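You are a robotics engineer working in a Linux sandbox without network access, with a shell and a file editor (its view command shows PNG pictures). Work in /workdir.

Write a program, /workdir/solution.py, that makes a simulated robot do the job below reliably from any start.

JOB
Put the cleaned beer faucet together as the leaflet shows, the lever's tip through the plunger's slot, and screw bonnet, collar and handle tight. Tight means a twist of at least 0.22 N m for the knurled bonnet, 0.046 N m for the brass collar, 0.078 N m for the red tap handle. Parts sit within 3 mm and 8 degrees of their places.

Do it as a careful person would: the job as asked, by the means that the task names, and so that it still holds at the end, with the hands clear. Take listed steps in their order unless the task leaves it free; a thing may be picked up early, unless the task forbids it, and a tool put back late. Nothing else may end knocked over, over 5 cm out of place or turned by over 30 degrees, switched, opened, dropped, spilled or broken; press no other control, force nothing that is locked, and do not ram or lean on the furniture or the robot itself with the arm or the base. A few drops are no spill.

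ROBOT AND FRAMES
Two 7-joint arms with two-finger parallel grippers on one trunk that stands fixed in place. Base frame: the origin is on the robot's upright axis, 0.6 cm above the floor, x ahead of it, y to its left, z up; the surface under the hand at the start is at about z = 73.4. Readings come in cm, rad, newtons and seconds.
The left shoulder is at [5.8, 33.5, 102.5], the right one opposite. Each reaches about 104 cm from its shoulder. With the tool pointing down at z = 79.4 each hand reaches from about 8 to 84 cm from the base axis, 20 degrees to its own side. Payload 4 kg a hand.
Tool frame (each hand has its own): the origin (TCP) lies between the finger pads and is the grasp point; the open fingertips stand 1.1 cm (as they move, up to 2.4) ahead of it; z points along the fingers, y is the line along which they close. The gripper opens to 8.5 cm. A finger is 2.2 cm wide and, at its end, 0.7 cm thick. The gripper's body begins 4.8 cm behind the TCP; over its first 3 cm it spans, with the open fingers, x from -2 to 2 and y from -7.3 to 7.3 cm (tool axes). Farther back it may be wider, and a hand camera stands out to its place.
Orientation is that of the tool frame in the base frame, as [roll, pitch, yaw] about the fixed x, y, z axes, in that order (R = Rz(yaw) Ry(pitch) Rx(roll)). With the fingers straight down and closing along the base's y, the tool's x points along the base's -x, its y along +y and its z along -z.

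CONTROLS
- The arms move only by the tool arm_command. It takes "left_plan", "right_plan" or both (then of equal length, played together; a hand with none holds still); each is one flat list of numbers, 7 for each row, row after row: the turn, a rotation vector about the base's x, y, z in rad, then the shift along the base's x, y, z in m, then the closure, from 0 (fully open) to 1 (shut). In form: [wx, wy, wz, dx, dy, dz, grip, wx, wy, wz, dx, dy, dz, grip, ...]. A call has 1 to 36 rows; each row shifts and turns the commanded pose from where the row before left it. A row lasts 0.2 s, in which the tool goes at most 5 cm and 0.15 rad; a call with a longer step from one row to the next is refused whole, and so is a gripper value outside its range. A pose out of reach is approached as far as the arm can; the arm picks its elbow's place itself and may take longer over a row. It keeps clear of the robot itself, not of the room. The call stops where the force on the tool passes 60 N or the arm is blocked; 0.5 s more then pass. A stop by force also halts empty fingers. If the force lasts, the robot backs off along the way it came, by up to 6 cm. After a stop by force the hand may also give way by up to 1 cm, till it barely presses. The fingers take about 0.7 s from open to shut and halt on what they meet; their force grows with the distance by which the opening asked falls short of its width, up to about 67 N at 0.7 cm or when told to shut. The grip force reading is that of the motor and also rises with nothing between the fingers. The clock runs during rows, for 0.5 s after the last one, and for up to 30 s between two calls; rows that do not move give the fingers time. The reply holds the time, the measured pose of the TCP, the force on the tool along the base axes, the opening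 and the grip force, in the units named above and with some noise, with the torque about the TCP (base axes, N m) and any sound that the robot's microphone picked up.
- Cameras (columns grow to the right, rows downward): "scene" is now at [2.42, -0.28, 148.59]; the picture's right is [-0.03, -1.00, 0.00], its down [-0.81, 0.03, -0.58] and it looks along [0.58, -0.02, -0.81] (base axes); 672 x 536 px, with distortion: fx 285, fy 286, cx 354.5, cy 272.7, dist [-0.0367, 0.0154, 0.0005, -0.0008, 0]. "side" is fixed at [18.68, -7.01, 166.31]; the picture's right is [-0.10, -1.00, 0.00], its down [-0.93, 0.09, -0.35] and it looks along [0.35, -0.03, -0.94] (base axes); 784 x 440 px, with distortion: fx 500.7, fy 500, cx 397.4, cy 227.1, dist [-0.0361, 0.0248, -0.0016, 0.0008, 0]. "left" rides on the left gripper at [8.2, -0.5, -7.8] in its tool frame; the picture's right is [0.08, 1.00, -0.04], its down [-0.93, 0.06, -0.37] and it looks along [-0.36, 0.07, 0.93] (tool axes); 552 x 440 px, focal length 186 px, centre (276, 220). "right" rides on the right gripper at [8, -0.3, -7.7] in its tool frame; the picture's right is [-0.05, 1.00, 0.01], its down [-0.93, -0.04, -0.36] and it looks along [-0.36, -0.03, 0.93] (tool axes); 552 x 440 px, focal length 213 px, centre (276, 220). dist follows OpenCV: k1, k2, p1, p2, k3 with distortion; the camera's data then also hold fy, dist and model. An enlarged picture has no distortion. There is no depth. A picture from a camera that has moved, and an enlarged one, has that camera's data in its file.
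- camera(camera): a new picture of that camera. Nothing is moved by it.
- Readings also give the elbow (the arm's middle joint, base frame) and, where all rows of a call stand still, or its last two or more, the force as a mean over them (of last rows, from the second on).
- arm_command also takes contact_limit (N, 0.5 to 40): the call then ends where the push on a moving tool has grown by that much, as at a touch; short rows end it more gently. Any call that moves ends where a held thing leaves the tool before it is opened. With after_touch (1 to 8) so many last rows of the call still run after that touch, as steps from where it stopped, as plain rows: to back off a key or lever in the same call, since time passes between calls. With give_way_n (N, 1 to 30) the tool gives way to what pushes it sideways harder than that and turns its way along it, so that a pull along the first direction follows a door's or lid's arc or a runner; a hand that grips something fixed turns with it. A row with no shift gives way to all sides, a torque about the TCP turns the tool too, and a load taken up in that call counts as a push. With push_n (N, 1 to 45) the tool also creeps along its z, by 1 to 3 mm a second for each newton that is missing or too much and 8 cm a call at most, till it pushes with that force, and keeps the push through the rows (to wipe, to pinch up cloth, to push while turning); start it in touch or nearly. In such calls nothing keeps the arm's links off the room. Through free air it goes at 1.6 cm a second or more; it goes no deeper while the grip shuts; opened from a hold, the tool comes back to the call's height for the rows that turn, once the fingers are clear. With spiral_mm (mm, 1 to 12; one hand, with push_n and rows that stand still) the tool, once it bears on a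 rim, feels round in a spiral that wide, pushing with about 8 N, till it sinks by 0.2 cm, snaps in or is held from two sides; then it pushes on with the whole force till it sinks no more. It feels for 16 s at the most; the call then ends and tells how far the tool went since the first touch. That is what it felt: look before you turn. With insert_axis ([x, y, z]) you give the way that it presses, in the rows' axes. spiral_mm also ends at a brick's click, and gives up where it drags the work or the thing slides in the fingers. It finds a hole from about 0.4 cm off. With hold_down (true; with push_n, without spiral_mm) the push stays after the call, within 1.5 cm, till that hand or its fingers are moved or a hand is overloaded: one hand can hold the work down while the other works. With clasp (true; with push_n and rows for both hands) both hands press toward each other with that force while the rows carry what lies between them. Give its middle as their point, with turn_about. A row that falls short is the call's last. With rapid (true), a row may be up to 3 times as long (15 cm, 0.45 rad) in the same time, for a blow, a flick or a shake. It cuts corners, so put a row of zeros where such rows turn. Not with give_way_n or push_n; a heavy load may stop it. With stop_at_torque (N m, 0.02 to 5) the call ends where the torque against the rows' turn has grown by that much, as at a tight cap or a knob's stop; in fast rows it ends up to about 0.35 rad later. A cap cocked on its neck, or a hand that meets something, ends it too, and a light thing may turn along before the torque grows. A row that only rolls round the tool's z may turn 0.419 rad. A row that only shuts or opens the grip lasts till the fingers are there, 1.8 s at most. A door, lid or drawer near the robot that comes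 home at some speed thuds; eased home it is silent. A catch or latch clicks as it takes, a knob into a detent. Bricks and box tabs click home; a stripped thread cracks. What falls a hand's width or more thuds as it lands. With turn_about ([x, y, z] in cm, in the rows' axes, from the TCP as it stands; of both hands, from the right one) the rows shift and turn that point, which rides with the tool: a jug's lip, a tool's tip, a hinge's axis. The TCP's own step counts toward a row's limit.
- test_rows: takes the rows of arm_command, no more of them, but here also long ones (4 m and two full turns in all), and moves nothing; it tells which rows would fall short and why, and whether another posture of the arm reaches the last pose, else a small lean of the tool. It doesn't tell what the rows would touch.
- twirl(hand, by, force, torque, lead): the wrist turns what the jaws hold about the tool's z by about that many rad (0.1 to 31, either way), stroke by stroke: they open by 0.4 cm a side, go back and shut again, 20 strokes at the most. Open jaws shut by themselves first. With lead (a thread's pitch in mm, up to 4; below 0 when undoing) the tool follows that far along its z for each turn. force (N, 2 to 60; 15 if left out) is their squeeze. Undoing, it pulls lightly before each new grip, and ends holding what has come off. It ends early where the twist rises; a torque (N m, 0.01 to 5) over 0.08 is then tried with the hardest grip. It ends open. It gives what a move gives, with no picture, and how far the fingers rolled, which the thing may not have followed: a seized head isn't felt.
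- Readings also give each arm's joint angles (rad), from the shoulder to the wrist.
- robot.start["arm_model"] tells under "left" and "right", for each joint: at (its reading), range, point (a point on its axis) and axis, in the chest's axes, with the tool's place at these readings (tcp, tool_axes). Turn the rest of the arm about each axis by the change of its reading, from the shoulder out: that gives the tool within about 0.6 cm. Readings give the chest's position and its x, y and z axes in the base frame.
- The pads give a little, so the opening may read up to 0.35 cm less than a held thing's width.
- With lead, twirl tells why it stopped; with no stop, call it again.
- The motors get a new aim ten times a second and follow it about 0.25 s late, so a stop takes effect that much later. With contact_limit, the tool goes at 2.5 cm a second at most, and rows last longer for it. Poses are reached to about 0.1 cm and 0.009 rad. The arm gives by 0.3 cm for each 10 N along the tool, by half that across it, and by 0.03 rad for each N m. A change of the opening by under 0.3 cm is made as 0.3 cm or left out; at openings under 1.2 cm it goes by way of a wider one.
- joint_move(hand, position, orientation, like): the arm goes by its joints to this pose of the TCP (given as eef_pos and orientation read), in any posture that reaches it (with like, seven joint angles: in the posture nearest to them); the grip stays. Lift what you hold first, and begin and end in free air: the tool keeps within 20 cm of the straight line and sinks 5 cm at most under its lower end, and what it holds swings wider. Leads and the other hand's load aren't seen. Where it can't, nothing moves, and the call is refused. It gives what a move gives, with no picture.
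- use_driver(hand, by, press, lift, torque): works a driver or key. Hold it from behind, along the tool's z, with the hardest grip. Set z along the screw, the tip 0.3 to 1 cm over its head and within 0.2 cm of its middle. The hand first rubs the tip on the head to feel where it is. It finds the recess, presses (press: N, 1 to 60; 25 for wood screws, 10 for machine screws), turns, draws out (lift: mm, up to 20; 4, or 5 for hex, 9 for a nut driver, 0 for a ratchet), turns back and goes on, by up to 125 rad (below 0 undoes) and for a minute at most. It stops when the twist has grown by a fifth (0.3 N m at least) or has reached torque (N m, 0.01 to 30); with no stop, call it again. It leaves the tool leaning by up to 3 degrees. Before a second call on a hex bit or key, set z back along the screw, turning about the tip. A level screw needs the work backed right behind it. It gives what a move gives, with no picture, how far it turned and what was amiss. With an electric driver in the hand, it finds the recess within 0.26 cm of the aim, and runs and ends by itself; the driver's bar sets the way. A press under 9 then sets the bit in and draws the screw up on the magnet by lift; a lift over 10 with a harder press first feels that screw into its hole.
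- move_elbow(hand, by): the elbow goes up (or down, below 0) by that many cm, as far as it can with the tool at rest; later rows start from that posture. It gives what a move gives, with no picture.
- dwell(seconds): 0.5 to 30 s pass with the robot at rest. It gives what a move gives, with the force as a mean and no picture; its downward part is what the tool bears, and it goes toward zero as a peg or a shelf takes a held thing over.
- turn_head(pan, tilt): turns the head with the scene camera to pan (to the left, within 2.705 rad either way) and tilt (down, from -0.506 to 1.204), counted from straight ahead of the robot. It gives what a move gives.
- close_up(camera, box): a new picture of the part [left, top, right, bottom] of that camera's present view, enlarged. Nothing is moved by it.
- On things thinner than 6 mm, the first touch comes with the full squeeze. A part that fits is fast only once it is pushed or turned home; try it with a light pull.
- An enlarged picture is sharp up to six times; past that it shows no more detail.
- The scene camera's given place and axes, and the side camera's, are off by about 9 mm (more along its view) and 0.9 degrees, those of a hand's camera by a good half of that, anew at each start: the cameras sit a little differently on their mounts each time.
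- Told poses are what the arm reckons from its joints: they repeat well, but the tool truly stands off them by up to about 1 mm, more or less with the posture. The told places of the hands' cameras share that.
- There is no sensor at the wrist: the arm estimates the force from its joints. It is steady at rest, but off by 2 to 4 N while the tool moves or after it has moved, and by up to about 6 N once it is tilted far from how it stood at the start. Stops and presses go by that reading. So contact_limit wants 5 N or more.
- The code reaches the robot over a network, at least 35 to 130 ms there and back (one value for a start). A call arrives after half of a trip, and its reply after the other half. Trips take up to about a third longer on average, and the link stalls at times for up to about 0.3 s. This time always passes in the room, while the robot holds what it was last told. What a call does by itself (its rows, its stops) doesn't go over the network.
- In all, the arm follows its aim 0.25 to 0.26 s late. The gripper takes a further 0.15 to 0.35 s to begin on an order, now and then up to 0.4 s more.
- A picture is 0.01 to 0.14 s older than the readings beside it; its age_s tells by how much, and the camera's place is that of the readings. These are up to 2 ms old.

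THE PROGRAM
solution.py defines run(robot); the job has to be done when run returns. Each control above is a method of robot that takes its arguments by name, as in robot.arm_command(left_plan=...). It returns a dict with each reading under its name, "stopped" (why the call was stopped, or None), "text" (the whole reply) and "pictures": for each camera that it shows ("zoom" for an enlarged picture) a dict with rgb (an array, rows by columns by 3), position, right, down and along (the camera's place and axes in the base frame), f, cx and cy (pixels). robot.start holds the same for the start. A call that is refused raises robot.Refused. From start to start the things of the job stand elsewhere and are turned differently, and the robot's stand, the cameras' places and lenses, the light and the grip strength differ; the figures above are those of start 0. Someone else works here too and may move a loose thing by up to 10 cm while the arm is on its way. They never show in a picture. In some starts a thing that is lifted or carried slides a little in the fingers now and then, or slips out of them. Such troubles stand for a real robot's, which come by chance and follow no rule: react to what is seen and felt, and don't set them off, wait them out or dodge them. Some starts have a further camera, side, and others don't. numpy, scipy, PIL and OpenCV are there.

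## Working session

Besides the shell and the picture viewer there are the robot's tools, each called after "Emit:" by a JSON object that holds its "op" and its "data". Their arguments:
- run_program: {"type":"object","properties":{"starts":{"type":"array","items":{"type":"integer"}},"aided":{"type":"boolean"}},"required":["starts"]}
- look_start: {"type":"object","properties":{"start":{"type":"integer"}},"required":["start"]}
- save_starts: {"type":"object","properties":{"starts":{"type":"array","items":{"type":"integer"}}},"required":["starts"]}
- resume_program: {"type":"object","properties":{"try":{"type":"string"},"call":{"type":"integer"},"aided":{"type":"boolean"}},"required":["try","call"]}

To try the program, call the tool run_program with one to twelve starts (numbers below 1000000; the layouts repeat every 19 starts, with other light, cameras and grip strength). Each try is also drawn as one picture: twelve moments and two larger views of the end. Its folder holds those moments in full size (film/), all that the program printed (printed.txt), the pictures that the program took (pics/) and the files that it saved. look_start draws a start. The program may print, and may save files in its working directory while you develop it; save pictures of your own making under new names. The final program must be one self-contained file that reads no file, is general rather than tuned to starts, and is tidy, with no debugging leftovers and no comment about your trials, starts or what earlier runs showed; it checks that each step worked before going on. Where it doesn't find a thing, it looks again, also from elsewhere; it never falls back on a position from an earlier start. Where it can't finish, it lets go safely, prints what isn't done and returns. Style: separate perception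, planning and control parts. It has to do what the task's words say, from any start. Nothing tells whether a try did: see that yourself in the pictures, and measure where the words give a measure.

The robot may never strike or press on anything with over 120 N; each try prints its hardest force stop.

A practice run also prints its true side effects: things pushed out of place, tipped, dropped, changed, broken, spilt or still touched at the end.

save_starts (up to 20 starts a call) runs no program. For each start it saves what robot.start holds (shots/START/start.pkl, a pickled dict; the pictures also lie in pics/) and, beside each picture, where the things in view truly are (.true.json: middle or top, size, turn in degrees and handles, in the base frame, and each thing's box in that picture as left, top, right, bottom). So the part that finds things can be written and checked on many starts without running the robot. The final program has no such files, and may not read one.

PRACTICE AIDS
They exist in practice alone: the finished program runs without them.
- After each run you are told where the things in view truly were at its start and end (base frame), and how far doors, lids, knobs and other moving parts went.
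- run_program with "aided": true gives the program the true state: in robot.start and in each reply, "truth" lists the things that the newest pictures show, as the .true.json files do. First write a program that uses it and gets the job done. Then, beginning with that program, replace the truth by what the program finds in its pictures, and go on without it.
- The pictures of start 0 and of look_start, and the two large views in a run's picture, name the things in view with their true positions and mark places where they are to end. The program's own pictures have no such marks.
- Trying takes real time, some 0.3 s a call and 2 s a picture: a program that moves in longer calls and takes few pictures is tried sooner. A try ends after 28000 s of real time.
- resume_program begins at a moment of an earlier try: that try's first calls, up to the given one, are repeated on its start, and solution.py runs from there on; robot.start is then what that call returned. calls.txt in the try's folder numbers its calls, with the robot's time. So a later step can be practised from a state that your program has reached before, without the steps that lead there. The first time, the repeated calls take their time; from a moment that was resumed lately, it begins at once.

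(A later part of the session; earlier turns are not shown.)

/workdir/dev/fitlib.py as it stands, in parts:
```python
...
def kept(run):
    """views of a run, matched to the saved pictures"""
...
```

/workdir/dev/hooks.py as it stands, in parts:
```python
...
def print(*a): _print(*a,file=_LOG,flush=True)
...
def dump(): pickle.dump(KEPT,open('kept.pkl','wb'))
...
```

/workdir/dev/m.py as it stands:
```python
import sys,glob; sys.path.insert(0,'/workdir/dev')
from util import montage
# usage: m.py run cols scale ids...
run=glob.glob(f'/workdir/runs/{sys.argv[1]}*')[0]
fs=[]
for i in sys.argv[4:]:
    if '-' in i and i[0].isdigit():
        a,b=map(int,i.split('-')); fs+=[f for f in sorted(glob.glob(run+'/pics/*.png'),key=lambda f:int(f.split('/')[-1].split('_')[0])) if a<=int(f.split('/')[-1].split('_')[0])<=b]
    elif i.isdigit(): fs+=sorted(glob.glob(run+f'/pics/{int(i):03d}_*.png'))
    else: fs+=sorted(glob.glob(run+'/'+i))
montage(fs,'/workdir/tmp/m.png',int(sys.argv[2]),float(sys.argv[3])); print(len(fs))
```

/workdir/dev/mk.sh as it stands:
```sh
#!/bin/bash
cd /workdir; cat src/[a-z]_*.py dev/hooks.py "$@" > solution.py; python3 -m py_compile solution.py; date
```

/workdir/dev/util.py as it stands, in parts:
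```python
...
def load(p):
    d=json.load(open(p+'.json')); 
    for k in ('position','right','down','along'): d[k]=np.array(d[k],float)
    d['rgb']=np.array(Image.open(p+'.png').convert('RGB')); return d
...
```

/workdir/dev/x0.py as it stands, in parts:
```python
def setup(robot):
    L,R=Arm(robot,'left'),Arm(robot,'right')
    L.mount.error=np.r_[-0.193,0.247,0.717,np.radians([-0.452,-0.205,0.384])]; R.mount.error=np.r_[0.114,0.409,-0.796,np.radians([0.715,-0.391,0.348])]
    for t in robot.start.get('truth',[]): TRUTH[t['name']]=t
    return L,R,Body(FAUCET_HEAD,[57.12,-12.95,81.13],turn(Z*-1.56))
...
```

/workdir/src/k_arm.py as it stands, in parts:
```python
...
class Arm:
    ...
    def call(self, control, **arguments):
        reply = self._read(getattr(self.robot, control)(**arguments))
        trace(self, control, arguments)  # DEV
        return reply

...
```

```bash
cd /workdir && cat runs/013_start0/log.txt | sed "s/{'contact_limit': 6}/c/"; grep -n -B1 -A2 twirl runs/013_start0/calls.txt | tail -12; python3 dev/m.py 013 5 .7 257-400
```

```text
## brass collar
  [367.8] l  n3 d[0.   0.   9.46]  p[ 57.1  -12.93  95.02] lean[0.001 0.021] yaw1.431 f[ 0.5 -2.   0.1] mz0.06 w2.89 g0.0 
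  [370.2] l  n7 d[-6.8  26.43 -0.02]  p[50.3  13.61 95.01] lean[-0.007 -0.003] yaw2.203 f[ 0.9 -1.2  1. ] mz0.01 w2.89 g0.2 
  [371.7] l  n5 d[  0.    -0.11 -14.27]  p[50.29 13.38 80.72] lean[0.007 0.003] yaw2.200 f[-1.3 -1.4  0.4] mz-0.04 w2.89 g0.1 
  FIT brass collar [50.268 13.439 74.16 ] rot [0. 0. 0.] ax [1. 0. 0.] [0. 0. 1.] s1.000 sup0.87
  [373.1] l  n3 d[-0.02  0.06 -3.97]  p[50.3  13.51 76.7 ] lean[-0.001  0.006] yaw2.200 f[ 1.1 -1.6  0.9] mz0.07 w2.89 g0.0 
  [374.8] l  n4 d[0. 0. 0.]  p[50.31 13.51 76.73] lean[-0.002  0.006] yaw2.200 f[ 1.1 -1.6  1. ] mz0.09 w1.84 g18.7 
  [375.8] l  n2 d[0. 0. 2.]  p[50.24 13.51 78.72] lean[-0.002  0.006] yaw2.200 f[-0.4  0.  -1.4] mz-0.22 w1.84 g18.8 
  [377.1] l  n4 d[ 0.    0.   12.87]  p[50.24 13.49 91.7 ] lean[-0.002  0.006] yaw2.200 f[ 1.7 -2.6 -1.4] mz0.05 w1.84 g18.5 
   TRUE brass collar ([50.3, 13.4, 89.6], 42.0, 0, [89.1, 90.1], {})
  FIT held [0.073 0.006 2.529] rot [-2.798  1.425  0.002] ax [ 0.588 -0.809 -0.002] [-0.     0.003 -1.   ] s1.000 sup0.83
  [379.4] l  n7 d[  6.79 -23.24  -0.06]  p[57.   -9.7  91.51] lean[-0.001 -0.004] yaw1.578 f[-0.7 -0.6 -0.4] mz0.25 w1.84 g18.3 
  FIT faucet [ 57.057 -12.837  81.116] rot [ 0.     0.    -1.554] ax [ 0.017 -1.     0.   ] [0. 0. 1.] s1.000 sup0.38
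  FIT stem [ 57.058 -12.838  80.607] rot [-0.001  0.002 -0.   ] ax [ 1.    -0.    -0.002] [0.002 0.001 1.   ] s1.000 sup0.41
   top [-0.008  0.01   5.871]
  [380.5] l  n2 d[ 0.07 -3.07 -1.26]  p[ 57.07 -12.8   90.31] lean[-0.002  0.005] yaw1.582 f[1.4 0.2 1. ] mz0.08 w1.84 g18.2 
  [381.5] l  n2 d[-0.    0.03 -0.56]  p[ 57.14 -12.78  89.69] lean[-0.     0.005] yaw1.582 f[ 0.2 -0.8  1.1] mz0.14 w1.84 g18.4 
  [382.9] l  n4 d[ 0.   0.  -0.3] c p[ 57.13 -12.79  89.43] lean[-0.     0.005] yaw1.582 f[ 0.8 -3.   1.3] mz0.22 w1.84 g18.9 
   at [0.026 0.056 5.785]
  [384.3] l  n4 d[ 0.   0.  -0.2] c p[ 57.11 -12.79  89.25] lean[-0.     0.005] yaw1.582 f[ 0.4 -0.4  1.1] mz0.23 w1.84 g18.5 
   at [0.026 0.036 5.605]
  [385.6] l  n4 d[ 0.   0.  -0.2] c p[ 57.13 -12.79  88.99] lean[-0.     0.005] yaw1.582 f[ 0.1 -1.   1.8] mz0.18 w1.84 g18.8 
   at [0.026 0.056 5.345]
  [387.0] l  n4 d[ 0.   0.  -0.2] c p[ 57.14 -12.8   88.85] lean[-0.     0.005] yaw1.582 f[ 0.1 -2.   2.1] mz0.19 w1.84 g18.6 
   at [0.036 0.066 5.205]
  [388.4] l  n4 d[ 0.   0.  -0.2] c p[ 57.11 -12.8   88.61] lean[-0.     0.005] yaw1.582 f[ 0.1 -2.   1. ] mz0.14 w1.84 g18.6 
   at [0.036 0.036 4.965]
  [389.7] l  n4 d[ 0.   0.  -0.2] c p[ 57.12 -12.78  88.4 ] lean[-0.     0.005] yaw1.582 f[ 0.5 -1.4  0.3] mz0.22 w1.84 g18.5 
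   at [0.016 0.046 4.755]
  [391.1] l  n4 d[ 0.   0.  -0.2] c p[ 57.12 -12.82  88.24] lean[-0.     0.005] yaw1.582 f[-1.2 -0.4  2.1] mz0.23 w1.84 g18.1 
   at [0.056 0.045 4.595]
  [392.4] l  n4 d[ 0.   0.  -0.2] c p[ 57.08 -12.78  88.15] lean[-0.     0.005] yaw1.582 f[-1.9  1.2  3.3] mz0.25 w1.84 g18.7 
   at [0.015 0.006 4.505]
  [393.5] l  n2 d[0. 0. 0.]  p[ 57.08 -12.78  88.15] lean[-0.     0.005] yaw1.582 f[-2.   1.2  3.4] mz0.24 w1.84 g18.5 
   TRUE brass collar ([57.1, -12.9, 86.1], 7.0, 0, [85.6, 86.6], {})
  [455.5] l twirl  {'by': 31.0, 'force': 15, 'torque': 0.075, 'lead': 1.5} p[ 57.1  -12.88  87.76] lean[-0.006 -0.007] yaw-0.513 f[-0.8  0.1  0.3] mz0.05 w2.79 g0.0 fingers rolled: 14.661 | strokes: 6
  [456.6] l dwell  {'seconds': 0.5} p[ 57.1  -12.88  87.77] lean[-0.006 -0.007] yaw-0.513 f[-0.5  0.1  0.5] mz0.04 w2.79 g0.0 
   TRUE brass collar ([57.1, -12.9, 85.7], -116.0, 0, [85.2, 86.2], {})
   TRUE ball lever ([57.1, -12.9, 83.8], -94.0, 0, [80.6, 87.0], {})
   TRUE valve plunger ([57.1, -14.4, 81.0], -89.0, 1, [80.1, 82.0], {})
  [510.5] l twirl  {'by': 31.0, 'force': 15, 'torque': 0.075, 'lead': 1.5} p[ 57.01 -12.91  87.69] lean[-0.014 -0.003] yaw1.140 f[-0.8  0.2  1.7] mz0.14 w2.75 g0.0 fingers rolled: 8.325 | strokes: 5 | stopped: the twist at the wrist rose to the torque asked for
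  [511.6] l dwell  {'seconds': 0.5} p[ 57.01 -12.91  87.69] lean[-0.014 -0.003] yaw1.140 f[-0.9  0.2  1.6] mz0.14 w2.75 g0.0 
   TRUE brass collar ([57.1, -12.9, 85.5], 101.0, 0, [85.0, 86.0], {})
   TRUE ball lever ([57.1, -12.9, 83.8], -97.0, 0, [80.6, 87.0], {})
   TRUE valve plunger ([57.1, -14.4, 81.0], -89.0, 1, [80.1, 82.0], {})
  [512.6] l  n2 d[0. 0. 6.]  p[ 57.02 -12.91  93.64] lean[-0.014 -0.003] yaw1.142 f[0.4 0.  1.1] mz-0.13 w2.75 g0.0 
## red tap handle
  [514.0] l  n1 d[0.   0.   1.36]  p[ 57.08 -12.9   95.06] lean[-0.014 -0.003] yaw1.140 f[ 0.2 -0.4  0.8] mz0.03 w3.43 g0.1 
  [516.3] l  n8 d[-7.38 31.7  -0.06]  p[49.64 18.8  94.95] lean[ 0.002 -0.005] yaw1.580 f[ 1.3 -0.7  0.5] mz0.06 w3.43 g0.0 
  [517.6] l  n4 d[ 0.06  0.   -9.44]  p[49.74 18.74 85.47] lean[-0.002  0.004] yaw1.577 f[-0.5 -0.6  1.3] mz0.06 w3.43 g0.1 
  FIT red tap handle [49.692 18.775 74.152] rot [0. 0. 0.] ax [1. 0. 0.] [0. 0. 1.] s1.000 sup0.67
  [519.0] l  n3 d[-0.05  0.03 -3.95]  p[49.73 18.85 81.54] lean[-0.002  0.004] yaw1.583 f[ 0.7 -0.6  0.3] mz0.08 w3.43 g0.0 
  [520.8] l  n4 d[0. 0. 0.]  p[49.73 18.85 81.56] lean[-0.     0.004] yaw1.585 f[ 0.2 -1.2  0. ] mz0.05 w2.45 g17.8 
  [521.7] l  n2 d[0. 0. 2.]  p[49.74 18.83 83.58] lean[-0.002  0.003] yaw1.585 f[ 0.  -2.5 -1.3] mz-0.07 w2.45 g18.4 
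  [523.1] l  n4 d[ 0.    0.   12.78]  p[49.7  18.78 96.36] lean[-0.002  0.003] yaw1.585 f[ 0.2  0.1 -1.8] mz-0.20 w2.45 g17.7 
   TRUE red tap handle ([49.7, 18.8, 93.0], 97.0, 0, [88.9, 97.0], {})
  FIT held [ 0.064 -0.04   7.396] rot [-2.232  2.201  0.001] ax [ 0.014 -1.    -0.005] [ 0.005  0.005 -1.   ] s1.000 sup0.62
  [525.4] l  n8 d[  7.33 -28.52   0.14]  p[57.02 -9.73 96.42] lean[0.003 0.006] yaw1.578 f[-0.8  1.2  0.8] mz0.11 w2.45 g18.7 
  FIT faucet [ 57.066 -12.826  81.121] rot [ 0.     0.    -1.554] ax [ 0.016 -1.     0.   ] [0. 0. 1.] s1.000 sup0.40
  FIT stem [ 57.065 -12.826  80.611] rot [ 0.005  0.002 -0.   ] ax [ 1.     0.    -0.002] [ 0.002 -0.005  1.   ] s1.000 sup0.35
   top [0.033 0.011 5.87 ]
  [526.7] l  n2 d[ 0.04 -3.   -1.3 ]  p[ 57.06 -12.67  95.1 ] lean[-0.011  0.001] yaw1.582 f[ 0.5 -1.7 -1.7] mz-0.09 w2.45 g17.8 
  [527.6] l  n2 d[ 0.   -0.06 -0.48]  p[ 57.12 -12.72  94.66] lean[-0.002  0.002] yaw1.582 f[ 0.4 -0.6 -0.9] mz-0.01 w2.45 g18.5 
  [529.1] l  n4 d[ 0.   0.  -0.3] c p[ 57.09 -12.74  94.38] lean[-0.002  0.002] yaw1.582 f[ 0.4 -1.1  0.9] mz0.02 w2.45 g17.9 
   at [-0.007  0.053  5.863]
  [530.4] l  n4 d[ 0.   0.  -0.2] c p[ 57.1  -12.76  94.18] lean[-0.003  0.004] yaw1.582 f[0.8 0.4 0.3] mz-0.07 w2.45 g18.1 
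   at [0.02  0.048 5.663]
  [531.8] l  n4 d[ 0.   0.  -0.2] c p[ 57.07 -12.86  93.96] lean[-0.003  0.004] yaw1.580 f[ 1.  -4.6 -0.1] mz0.01 w2.45 g18.4 
   at [0.12  0.016 5.443]
  [533.1] l  n4 d[ 0.   0.  -0.2] c p[ 57.06 -12.86  93.96] lean[-0.005  0.004] yaw1.580 f[ 1.2 -4.7  3.1] mz-0.01 w2.45 g17.9 
   at [0.134 0.006 5.443]
  [534.5] l  n4 d[ 0.   0.  -0.2] c p[ 57.06 -12.86  93.95] lean[-0.005  0.002] yaw1.580 f[ 0.9 -4.4  5.5] mz-0.01 w2.45 g17.9 
   at [0.134 0.021 5.433]
  [535.5] l  n2 d[0. 0. 0.]  p[ 57.06 -12.86  93.95] lean[-0.007  0.003] yaw1.580 f[ 0.8 -4.3  5.7] mz0.01 w2.45 g18.4 
   TRUE red tap handle ([57.1, -12.9, 90.6], 96.0, 0, [86.6, 94.6], {})
  [597.7] l twirl  {'by': 31.0, 'force': 15, 'torque': 0.12, 'lead': 1.5} p[ 57.12 -12.92  93.72] lean[0.001 0.004] yaw-0.341 f[ 0.2 -0.6  0.4] mz-0.09 w3.57 g0.1 fingers rolled: 14.486 | strokes: 6
  [598.8] l dwell  {'seconds': 0.5} p[ 57.12 -12.91  93.7 ] lean[0.001 0.004] yaw-0.341 f[ 0.3 -0.6  1.4] mz-0.09 w3.57 g0.1 
   TRUE red tap handle ([57.1, -12.9, 90.2], -14.0, 0, [86.2, 94.3], {})
   TRUE brass collar ([57.1, -12.9, 85.5], 101.0, 0, [85.0, 86.0], {})
   TRUE ball lever ([57.1, -12.9, 83.8], -97.0, 0, [80.6, 87.0], {})
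   TRUE valve plunger ([57.1, -14.4, 81.0], -89.0, 1, [80.1, 82.0], {})
  [651.1] l twirl  {'by': 31.0, 'force': 15, 'torque': 0.12, 'lead': 1.5} p[ 57.05 -12.95  93.59] lean[ 0.003 -0.008] yaw1.234 f[0.  0.4 1. ] mz-0.04 w3.57 g0.2 fingers rolled: 8.762 | strokes: 5 | stopped: the twist at the wrist rose to the torque asked for
  [652.2] l dwell  {'seconds': 0.5} p[ 57.05 -12.95  93.59] lean[ 0.003 -0.008] yaw1.234 f[-0.   0.5  0.9] mz-0.03 w3.57 g0.0 
   TRUE red tap handle ([57.1, -12.9, 90.0], -163.0, 0, [86.0, 94.0], {})
   TRUE brass collar ([57.1, -12.9, 85.5], 101.0, 0, [85.0, 86.0], {})
   TRUE ball lever ([57.1, -12.9, 83.8], -97.0, 0, [80.6, 87.0], {})
   TRUE valve plunger ([57.1, -14.4, 81.0], -89.0, 1, [80.1, 82.0], {})
245-245 456.6 s dwell
246:246 510.5 s twirl
247-247 510.6 s close_up
248-248 511.6 s dwell
--
271-271 535.5 s arm_command
272:272 597.7 s twirl
273-273 597.8 s close_up
274-274 598.8 s dwell
275:275 651.1 s twirl
276-276 651.1 s close_up
277-277 652.2 s dwell
17
```

View /workdir/tmp/m.png

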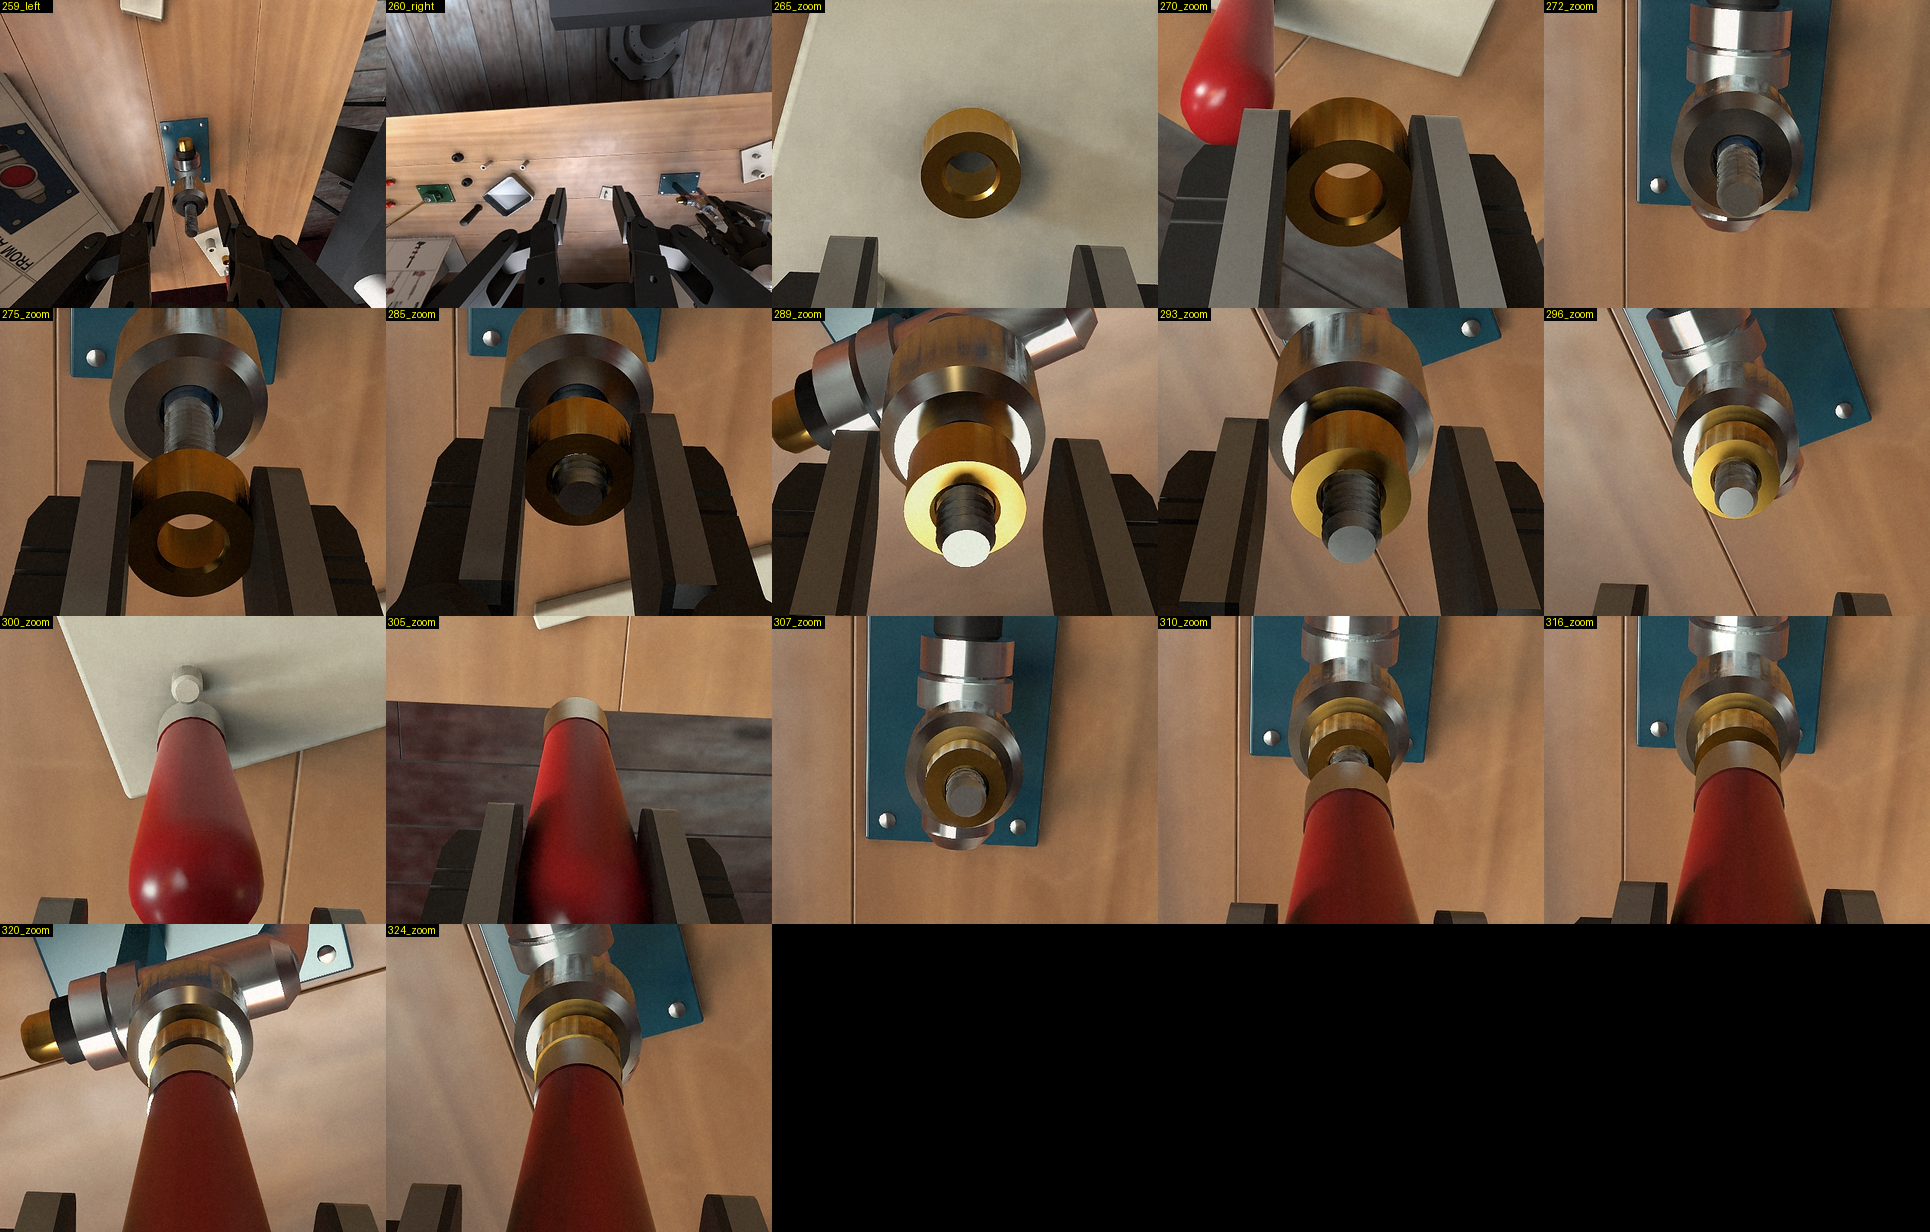

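```bash
cd /workdir && python3 -c "
import pickle
for k in pickle.load(open('runs/013_start0/kept.pkl','rb')):
    print(k['tag'],[(n[:6],k['truth'][n]['yaw'],k['truth'][n]['centre'][2]) for n in ('knurled bonnet','ball lever','black ball washer','blue friction washer','brass collar') if n in k['truth']])
"; cat > dev/e10.py <<'EOF'
def run(robot):
  try:
    L,R,F=setup(robot); z=L.position[2]
    name,ts=('knurled bonnet',(.2,.3,.4,.5,.7,.9,1.2,1.6,2.2)) if z<86.5 else ('brass collar',(.046,.075,.1,.15,.2,.3,.4,.6,.9)) if z<90 else ('red tap handle',(.078,.12,.16,.2,.3,.4,.6,.9,1.3))
    for t in ts:
        r=L.call('twirl',hand='left',by=3.0,force=15,torque=t,lead=1.5); print('     ',t,[(n[:6],TRUTH[n]['yaw']) for n in (name,'knurled bonnet','ball lever','brass collar') if n in TRUTH])
  finally: dump()
EOF
dev/mk.sh dev/x0.py dev/e10.py
```

```text
 []
 []
brass collar [('knurle', 51.0, 83.5), ('ball l', -94.0, 83.8), ('brass ', 43.0, 74.6)]
brass collar [('knurle', 51.0, 83.5), ('ball l', -94.0, 83.8), ('brass ', 42.0, 89.6)]
brass collar [('knurle', 51.0, 83.5), ('ball l', -94.0, 83.8), ('brass ', 7.0, 89.4)]
brass collar [('knurle', 51.0, 83.5), ('ball l', -94.0, 83.8), ('black ', -77.0, 83.7), ('blue f', -71.0, 84.1), ('brass ', 7.0, 87.6)]
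brass collar [('knurle', 51.0, 83.5), ('ball l', -94.0, 83.8), ('black ', -77.0, 83.7), ('blue f', -71.0, 84.1), ('brass ', 7.0, 86.1)]
brass collar [('knurle', 51.0, 83.5), ('ball l', -94.0, 83.8), ('black ', -77.0, 83.7), ('blue f', -71.0, 84.1), ('brass ', -116.0, 85.7)]
brass collar [('knurle', 48.0, 83.5), ('ball l', -97.0, 83.8), ('black ', -77.0, 83.7), ('blue f', -71.0, 84.1), ('brass ', 101.0, 85.5)]
brass collar [('knurle', 48.0, 83.5), ('ball l', -97.0, 83.8), ('black ', -77.0, 83.7), ('blue f', -71.0, 84.1), ('brass ', 101.0, 85.5)]
red tap handle [('knurle', 48.0, 83.5), ('ball l', -97.0, 83.8), ('black ', -77.0, 83.7), ('blue f', -71.0, 84.1), ('brass ', 101.0, 85.5)]
red tap handle [('knurle', 48.0, 83.5), ('ball l', -97.0, 83.8), ('black ', -77.0, 83.7), ('blue f', -71.0, 84.1), ('brass ', 101.0, 85.5)]
red tap handle [('knurle', 48.0, 83.5), ('ball l', -97.0, 83.8), ('black ', -77.0, 83.7), ('blue f', -71.0, 84.1), ('brass ', 101.0, 85.5)]
red tap handle [('knurle', 48.0, 83.5), ('ball l', -97.0, 83.8), ('black ', -77.0, 83.7), ('blue f', -71.0, 84.1), ('brass ', 101.0, 85.5)]
red tap handle [('knurle', 48.0, 83.5), ('ball l', -97.0, 83.8), ('black ', -77.0, 83.7), ('blue f', -71.0, 84.1), ('brass ', 101.0, 85.5)]
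red tap handle [('knurle', 48.0, 83.5), ('ball l', -97.0, 83.8), ('black ', -77.0, 83.7), ('blue f', -71.0, 84.1), ('brass ', 101.0, 85.5)]
red tap handle [('knurle', 48.0, 83.5), ('ball l', -97.0, 83.8), ('black ', -77.0, 83.7), ('blue f', -71.0, 84.1), ('brass ', 101.0, 85.5)]
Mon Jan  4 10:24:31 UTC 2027
```

Emit:
{"op": "resume_program", "data": {"try": "012_start0", "call": 216, "aided": true}}

```text
start 0: the program ran to its end; ended at 487 s after 11 calls; force stops 0; side effects: none; picture: runs/014_start0/film.png
truly, at the start (base frame, cm): valve plunger middle [59.7, -33.6, 75.8], turned -103.0 degrees; ball lever middle [54.0, 7.2, 77.5], turned -69.0 degrees; black ball washer middle [48.8, 5.1, 75.4], turned -57.0 degrees; blue friction washer middle [46.8, 10.1, 75.3], turned -65.0 degrees; knurled bonnet middle [46.1, 14.1, 75.3], turned -115.0 degrees; brass collar middle [50.4, 13.4, 74.6], turned 43.0 degrees; red tap handle middle [49.7, 18.8, 78.2], turned 97.0 degrees; plunger rest middle [59.9, -32.7, 74.5], turned -103.0 degrees; drying board middle [49.4, 11.2, 74.7], turned -69.0 degrees; faucet leaflet middle [82.7, -1.8, 87.2], turned -78.0 degrees
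truly, at the end (base frame, cm): valve plunger middle [57.1, -14.4, 81.0], turned -89.0 degrees; ball lever middle [57.1, -12.9, 83.8], turned -94.0 degrees; knurled bonnet middle [57.1, -12.9, 83.5], turned 9.0 degrees; brass collar middle [50.3, 13.4, 74.6], turned 43.0 degrees; red tap handle middle [49.7, 18.8, 78.2], turned 97.0 degrees; plunger rest middle [59.9, -32.7, 74.5], turned -103.0 degrees; faucet leaflet middle [82.7, -1.8, 87.2], turned -78.0 degrees; drying board middle [49.3, 11.3, 74.7], turned -69.0 degrees; white spacer middle [48.6, -56.9, 75.2], turned -56.0 degrees; white spacer middle [48.2, -67.5, 75.2], turned -89.0 degrees; scrap tray middle [58.8, -63.7, 74.7], turned -56.0 degrees
```

Emit:
{"op": "resume_program", "data": {"try": "013_start0", "call": 248, "aided": true}}

```text
start 0: the program ran to its end; ended at 619 s after 11 calls; force stops 0; side effects: none; picture: runs/015_start0/film.png
truly, at the start (base frame, cm): valve plunger middle [59.7, -33.6, 75.8], turned -103.0 degrees; ball lever middle [54.0, 7.2, 77.5], turned -69.0 degrees; black ball washer middle [48.8, 5.1, 75.4], turned -57.0 degrees; blue friction washer middle [46.8, 10.1, 75.3], turned -65.0 degrees; knurled bonnet middle [46.1, 14.1, 75.3], turned -115.0 degrees; brass collar middle [50.4, 13.4, 74.6], turned 43.0 degrees; red tap handle middle [49.7, 18.8, 78.2], turned 97.0 degrees; plunger rest middle [59.9, -32.7, 74.5], turned -103.0 degrees; drying board middle [49.4, 11.2, 74.7], turned -69.0 degrees; faucet leaflet middle [82.7, -1.8, 87.2], turned -78.0 degrees
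truly, at the end (base frame, cm): valve plunger middle [57.1, -14.4, 81.0], turned -89.0 degrees; ball lever middle [57.1, -12.9, 83.8], turned -98.0 degrees; knurled bonnet middle [57.1, -12.9, 83.5], turned 48.0 degrees; brass collar middle [57.1, -12.9, 85.5], turned 101.0 degrees; red tap handle middle [49.7, 18.8, 78.2], turned 97.0 degrees; plunger rest middle [59.9, -32.7, 74.5], turned -103.0 degrees; faucet leaflet middle [82.7, -1.8, 87.2], turned -78.0 degrees; drying board middle [49.3, 11.3, 74.7], turned -69.0 degrees; white spacer middle [48.6, -56.9, 75.2], turned -56.0 degrees; white spacer middle [48.2, -67.5, 75.2], turned -89.0 degrees; scrap tray middle [58.8, -63.7, 74.7], turned -56.0 degrees
```

Emit:
{"op": "resume_program", "data": {"try": "013_start0", "call": 277, "aided": true}}

```text
start 0: the program ran to its end; ended at 759 s after 11 calls; force stops 0; side effects: none; picture: runs/016_start0/film.png
truly, at the start (base frame, cm): valve plunger middle [59.7, -33.6, 75.8], turned -103.0 degrees; ball lever middle [54.0, 7.2, 77.5], turned -69.0 degrees; black ball washer middle [48.8, 5.1, 75.4], turned -57.0 degrees; blue friction washer middle [46.8, 10.1, 75.3], turned -65.0 degrees; knurled bonnet middle [46.1, 14.1, 75.3], turned -115.0 degrees; brass collar middle [50.4, 13.4, 74.6], turned 43.0 degrees; red tap handle middle [49.7, 18.8, 78.2], turned 97.0 degrees; plunger rest middle [59.9, -32.7, 74.5], turned -103.0 degrees; drying board middle [49.4, 11.2, 74.7], turned -69.0 degrees; faucet leaflet middle [82.7, -1.8, 87.2], turned -78.0 degrees
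truly, at the end (base frame, cm): valve plunger middle [57.1, -14.5, 81.1], turned -91.0 degrees; knurled bonnet middle [57.1, -12.9, 83.5], turned 44.0 degrees; brass collar middle [57.1, -12.9, 85.5], turned 97.0 degrees; red tap handle middle [57.1, -12.9, 90.0], turned -169.0 degrees; plunger rest middle [59.9, -32.7, 74.5], turned -103.0 degrees; faucet leaflet middle [82.7, -1.8, 87.2], turned -78.0 degrees; drying board middle [49.3, 11.3, 74.7], turned -69.0 degrees; white spacer middle [48.6, -56.9, 75.2], turned -56.0 degrees; white spacer middle [48.2, -67.5, 75.2], turned -89.0 degrees; scrap tray middle [58.8, -63.7, 74.7], turned -56.0 degrees
```

```bash
cd /workdir && for r in 014 015 016; do cat runs/${r}_start0/log.txt | sed "s/{'by.*lead': 1.5}//"; done
```

```text
  [378.9] l twirl   p[ 57.12 -12.91  85.56] lean[0.001 0.023] yaw1.432 f[ 0.2 -0.9 -1.2] mz-0.04 w4.49 g0.0 fingers rolled: 0.0 | strokes: 2 | stopped: the twist at the wrist rose to the torque asked for
      0.2 [('knurle', 50.0), ('knurle', 50.0), ('ball l', -94.0), ('brass ', 43.0)]
  [390.8] l twirl   p[ 57.12 -12.91  85.58] lean[0.001 0.023] yaw1.434 f[ 0.1 -0.2 -0.6] mz0.04 w4.49 g0.1 fingers rolled: 0.0 | strokes: 2 | stopped: the twist at the wrist rose to the torque asked for
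      0.3 [('knurle', 48.0), ('knurle', 48.0), ('ball l', -94.0), ('brass ', 43.0)]
  [402.9] l twirl   p[ 57.11 -12.94  85.62] lean[-0.001  0.022] yaw1.421 f[ 1.5 -2.5  0.5] mz0.20 w4.49 g0.1 fingers rolled: 0.0 | strokes: 2 | stopped: the twist at the wrist rose to the torque asked for
      0.4 [('knurle', 46.0), ('knurle', 46.0), ('ball l', -94.0), ('brass ', 43.0)]
  [414.9] l twirl   p[ 57.11 -12.94  85.65] lean[-0.002  0.02 ] yaw1.400 f[-0.5 -0.3 -0.7] mz0.15 w4.45 g0.0 fingers rolled: 0.0 | strokes: 2 | stopped: the twist at the wrist rose to the torque asked for
      0.5 [('knurle', 43.0), ('knurle', 43.0), ('ball l', -94.0), ('brass ', 43.0)]
  [427.3] l twirl   p[ 57.09 -12.93  85.65] lean[-0.003  0.019] yaw1.358 f[-0.1 -0.6  0.6] mz0.03 w4.45 g0.1 fingers rolled: 0.017 | strokes: 2 | stopped: the twist at the wrist rose to the torque asked for
      0.7 [('knurle', 38.0), ('knurle', 38.0), ('ball l', -94.0), ('brass ', 43.0)]
  [439.5] l twirl   p[ 57.07 -12.93  85.63] lean[-0.006  0.016] yaw1.292 f[ 0.7 -2.   1. ] mz-0.01 w4.45 g0.1 fingers rolled: 0.0 | strokes: 2 | stopped: the twist at the wrist rose to the torque asked for
      0.9 [('knurle', 33.0), ('knurle', 33.0), ('ball l', -94.0), ('brass ', 43.0)]
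  [452.1] l twirl   p[ 57.08 -12.9   85.63] lean[-0.004  0.013] yaw1.191 f[ 0.1 -2.2  0.9] mz-0.15 w4.45 g0.0 fingers rolled: 0.0 | strokes: 2 | stopped: the twist at the wrist rose to the torque asked for
      1.2 [('knurle', 27.0), ('knurle', 27.0), ('ball l', -94.0), ('brass ', 43.0)]
  [464.7] l twirl   p[ 57.11 -12.87  85.65] lean[-0.005  0.014] yaw0.995 f[-0.3 -0.8  0.2] mz0.04 w4.45 g0.2 fingers rolled: 0.0 | strokes: 2 | stopped: the twist at the wrist rose to the torque asked for
      1.6 [('knurle', 18.0), ('knurle', 18.0), ('ball l', -94.0), ('brass ', 43.0)]
  [486.6] l twirl   p[ 56.82 -13.04  85.63] lean[-0.005  0.013] yaw0.127 f[ 0.4 -0.8  0. ] mz0.17 w4.39 g0.2 fingers rolled: 3.002 | strokes: 2
      2.2 [('knurle', 9.0), ('knurle', 9.0), ('ball l', -94.0), ('brass ', 43.0)]
  [523.6] l twirl   p[ 57.06 -12.9   87.69] lean[-0.015 -0.002] yaw1.086 f[-1.2 -1.1  0. ] mz0.00 w2.86 g0.0 fingers rolled: 0.017 | strokes: 2 | stopped: the twist at the wrist rose to the torque asked for
      0.046 [('brass ', 101.0), ('knurle', 48.0), ('ball l', -97.0), ('brass ', 101.0)]
  [535.7] l twirl   p[ 57.07 -12.87  87.71] lean[-0.015 -0.001] yaw1.020 f[ 1.6 -0.   0.1] mz0.01 w2.86 g0.2 fingers rolled: 0.017 | strokes: 2 | stopped: the twist at the wrist rose to the torque asked for
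      0.075 [('brass ', 102.0), ('knurle', 48.0), ('ball l', -97.0), ('brass ', 102.0)]
  [547.4] l twirl   p[ 57.08 -12.84  87.72] lean[-0.016 -0.001] yaw0.906 f[-0.5 -2.8  1.2] mz0.05 w2.79 g0.2 fingers rolled: 0.052 | strokes: 2 | stopped: the twist at the wrist rose to the torque asked for
      0.1 [('brass ', 102.0), ('knurle', 48.0), ('ball l', -97.0), ('brass ', 102.0)]
  [559.2] l twirl   p[ 57.08 -12.84  87.73] lean[-0.016  0.   ] yaw0.821 f[-0.1 -1.6 -0.1] mz0.06 w2.79 g0.2 fingers rolled: 0.035 | strokes: 2 | stopped: the twist at the wrist rose to the torque asked for
      0.15 [('brass ', 102.0), ('knurle', 48.0), ('ball l', -97.0), ('brass ', 102.0)]
  [570.8] l twirl   p[ 57.1  -12.83  87.75] lean[-0.014  0.003] yaw0.751 f[-0.2 -0.1  2.2] mz0.09 w2.69 g0.0 fingers rolled: 0.035 | strokes: 2 | stopped: the twist at the wrist rose to the torque asked for
      0.2 [('brass ', 102.0), ('knurle', 48.0), ('ball l', -97.0), ('brass ', 102.0)]
  [582.5] l twirl   p[ 57.12 -12.81  87.76] lean[-0.015  0.001] yaw0.665 f[ 1.  -2.2 -1.8] mz0.13 w2.72 g0.0 fingers rolled: 0.035 | strokes: 2 | stopped: the twist at the wrist rose to the torque asked for
      0.3 [('brass ', 102.0), ('knurle', 48.0), ('ball l', -98.0), ('brass ', 102.0)]
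  [594.4] l twirl   p[ 57.13 -12.81  87.79] lean[-0.014  0.002] yaw0.588 f[ 0.  -0.8  0.8] mz0.07 w2.86 g0.1 fingers rolled: 0.035 | strokes: 2 | stopped: the twist at the wrist rose to the torque asked for
      0.4 [('brass ', 102.0), ('knurle', 48.0), ('ball l', -98.0), ('brass ', 102.0)]
  [606.7] l twirl   p[ 57.15 -12.83  87.81] lean[-0.016  0.004] yaw0.447 f[ 0.6 -0.6  0.5] mz0.10 w2.86 g0.0 fingers rolled: 0.035 | strokes: 2 | stopped: the twist at the wrist rose to the torque asked for
      0.6 [('brass ', 103.0), ('knurle', 48.0), ('ball l', -98.0), ('brass ', 103.0)]
  [619.2] l twirl   p[ 57.23 -12.84  87.85] lean[-0.013  0.008] yaw0.103 f[-2.2 -0.9  0.8] mz0.00 w2.79 g0.0 fingers rolled: 0.175 | strokes: 2 | stopped: the twist at the wrist rose to the torque asked for
      0.9 [('brass ', 101.0), ('knurle', 48.0), ('ball l', -98.0), ('brass ', 101.0)]
  [663.7] l twirl   p[ 57.05 -12.94  93.6 ] lean[ 0.003 -0.005] yaw1.222 f[2.2 0.5 1.6] mz0.04 w3.57 g0.0 fingers rolled: 0.017 | strokes: 2 | stopped: the twist at the wrist rose to the torque asked for
      0.078 [('red ta', -165.0), ('knurle', 47.0), ('ball l', -97.0), ('brass ', 99.0)]
  [675.6] l twirl   p[ 57.05 -12.94  93.61] lean[ 0.003 -0.005] yaw1.145 f[-0.4  0.5  0.4] mz0.06 w3.57 g0.2 fingers rolled: 0.035 | strokes: 2 | stopped: the twist at the wrist rose to the torque asked for
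      0.12 [('red ta', -170.0), ('knurle', 46.0), ('ball l', -97.0), ('brass ', 98.0)]
  [687.7] l twirl   p[ 57.06 -12.92  93.62] lean[ 0.003 -0.005] yaw1.121 f[-0.1 -0.8  1.6] mz0.02 w3.57 g0.3 fingers rolled: 0.017 | strokes: 2 | stopped: the twist at the wrist rose to the torque asked for
      0.16 [('red ta', -170.0), ('knurle', 45.0), ('ball l', -97.0), ('brass ', 97.0)]
  [699.4] l twirl   p[ 57.07 -12.91  93.64] lean[ 0.003 -0.005] yaw1.119 f[ 0.6 -1.3 -0.3] mz0.04 w3.57 g0.0 fingers rolled: 0.0 | strokes: 2 | stopped: the twist at the wrist rose to the torque asked for
      0.2 [('red ta', -170.0), ('knurle', 45.0), ('ball l', -97.0), ('brass ', 97.0)]
  [711.2] l twirl   p[ 57.08 -12.89  93.65] lean[ 0.004 -0.004] yaw1.095 f[ 0.3 -0.   1.4] mz0.07 w3.57 g0.0 fingers rolled: 0.017 | strokes: 2 | stopped: the twist at the wrist rose to the torque asked for
      0.3 [('red ta', -170.0), ('knurle', 44.0), ('ball l', -97.0), ('brass ', 97.0)]
  [723.0] l twirl   p[ 57.09 -12.88  93.65] lean[ 0.004 -0.007] yaw1.053 f[ 0.8 -0.3  1.4] mz-0.01 w3.57 g0.1 fingers rolled: 0.035 | strokes: 2 | stopped: the twist at the wrist rose to the torque asked for
      0.4 [('red ta', -168.0), ('knurle', 44.0), ('ball l', -97.0), ('brass ', 97.0)]
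  [735.4] l twirl   p[ 57.08 -12.88  93.66] lean[ 0.005 -0.008] yaw0.903 f[-0.3  0.5  2.5] mz0.00 w3.57 g0.0 fingers rolled: 0.035 | strokes: 2 | stopped: the twist at the wrist rose to the torque asked for
      0.6 [('red ta', -167.0), ('knurle', 44.0), ('ball l', -97.0), ('brass ', 97.0)]
  [747.5] l twirl   p[ 57.03 -12.92  93.7 ] lean[ 0.006 -0.011] yaw0.770 f[-0.6 -0.3 -0.4] mz-0.07 w3.57 g0.2 fingers rolled: 0.035 | strokes: 2 | stopped: the twist at the wrist rose to the torque asked for
      0.9 [('red ta', -170.0), ('knurle', 44.0), ('ball l', -97.0), ('brass ', 97.0)]
  [759.3] l twirl   p[ 57.06 -12.89  93.71] lean[ 0.008 -0.012] yaw0.699 f[-1.4 -0.9  0.5] mz-0.01 w3.57 g0.2 fingers rolled: 0.035 | strokes: 2 | stopped: the twist at the wrist rose to the torque asked for
      1.3 [('red ta', -169.0), ('knurle', 44.0), ('ball l', -97.0), ('brass ', 97.0)]
```

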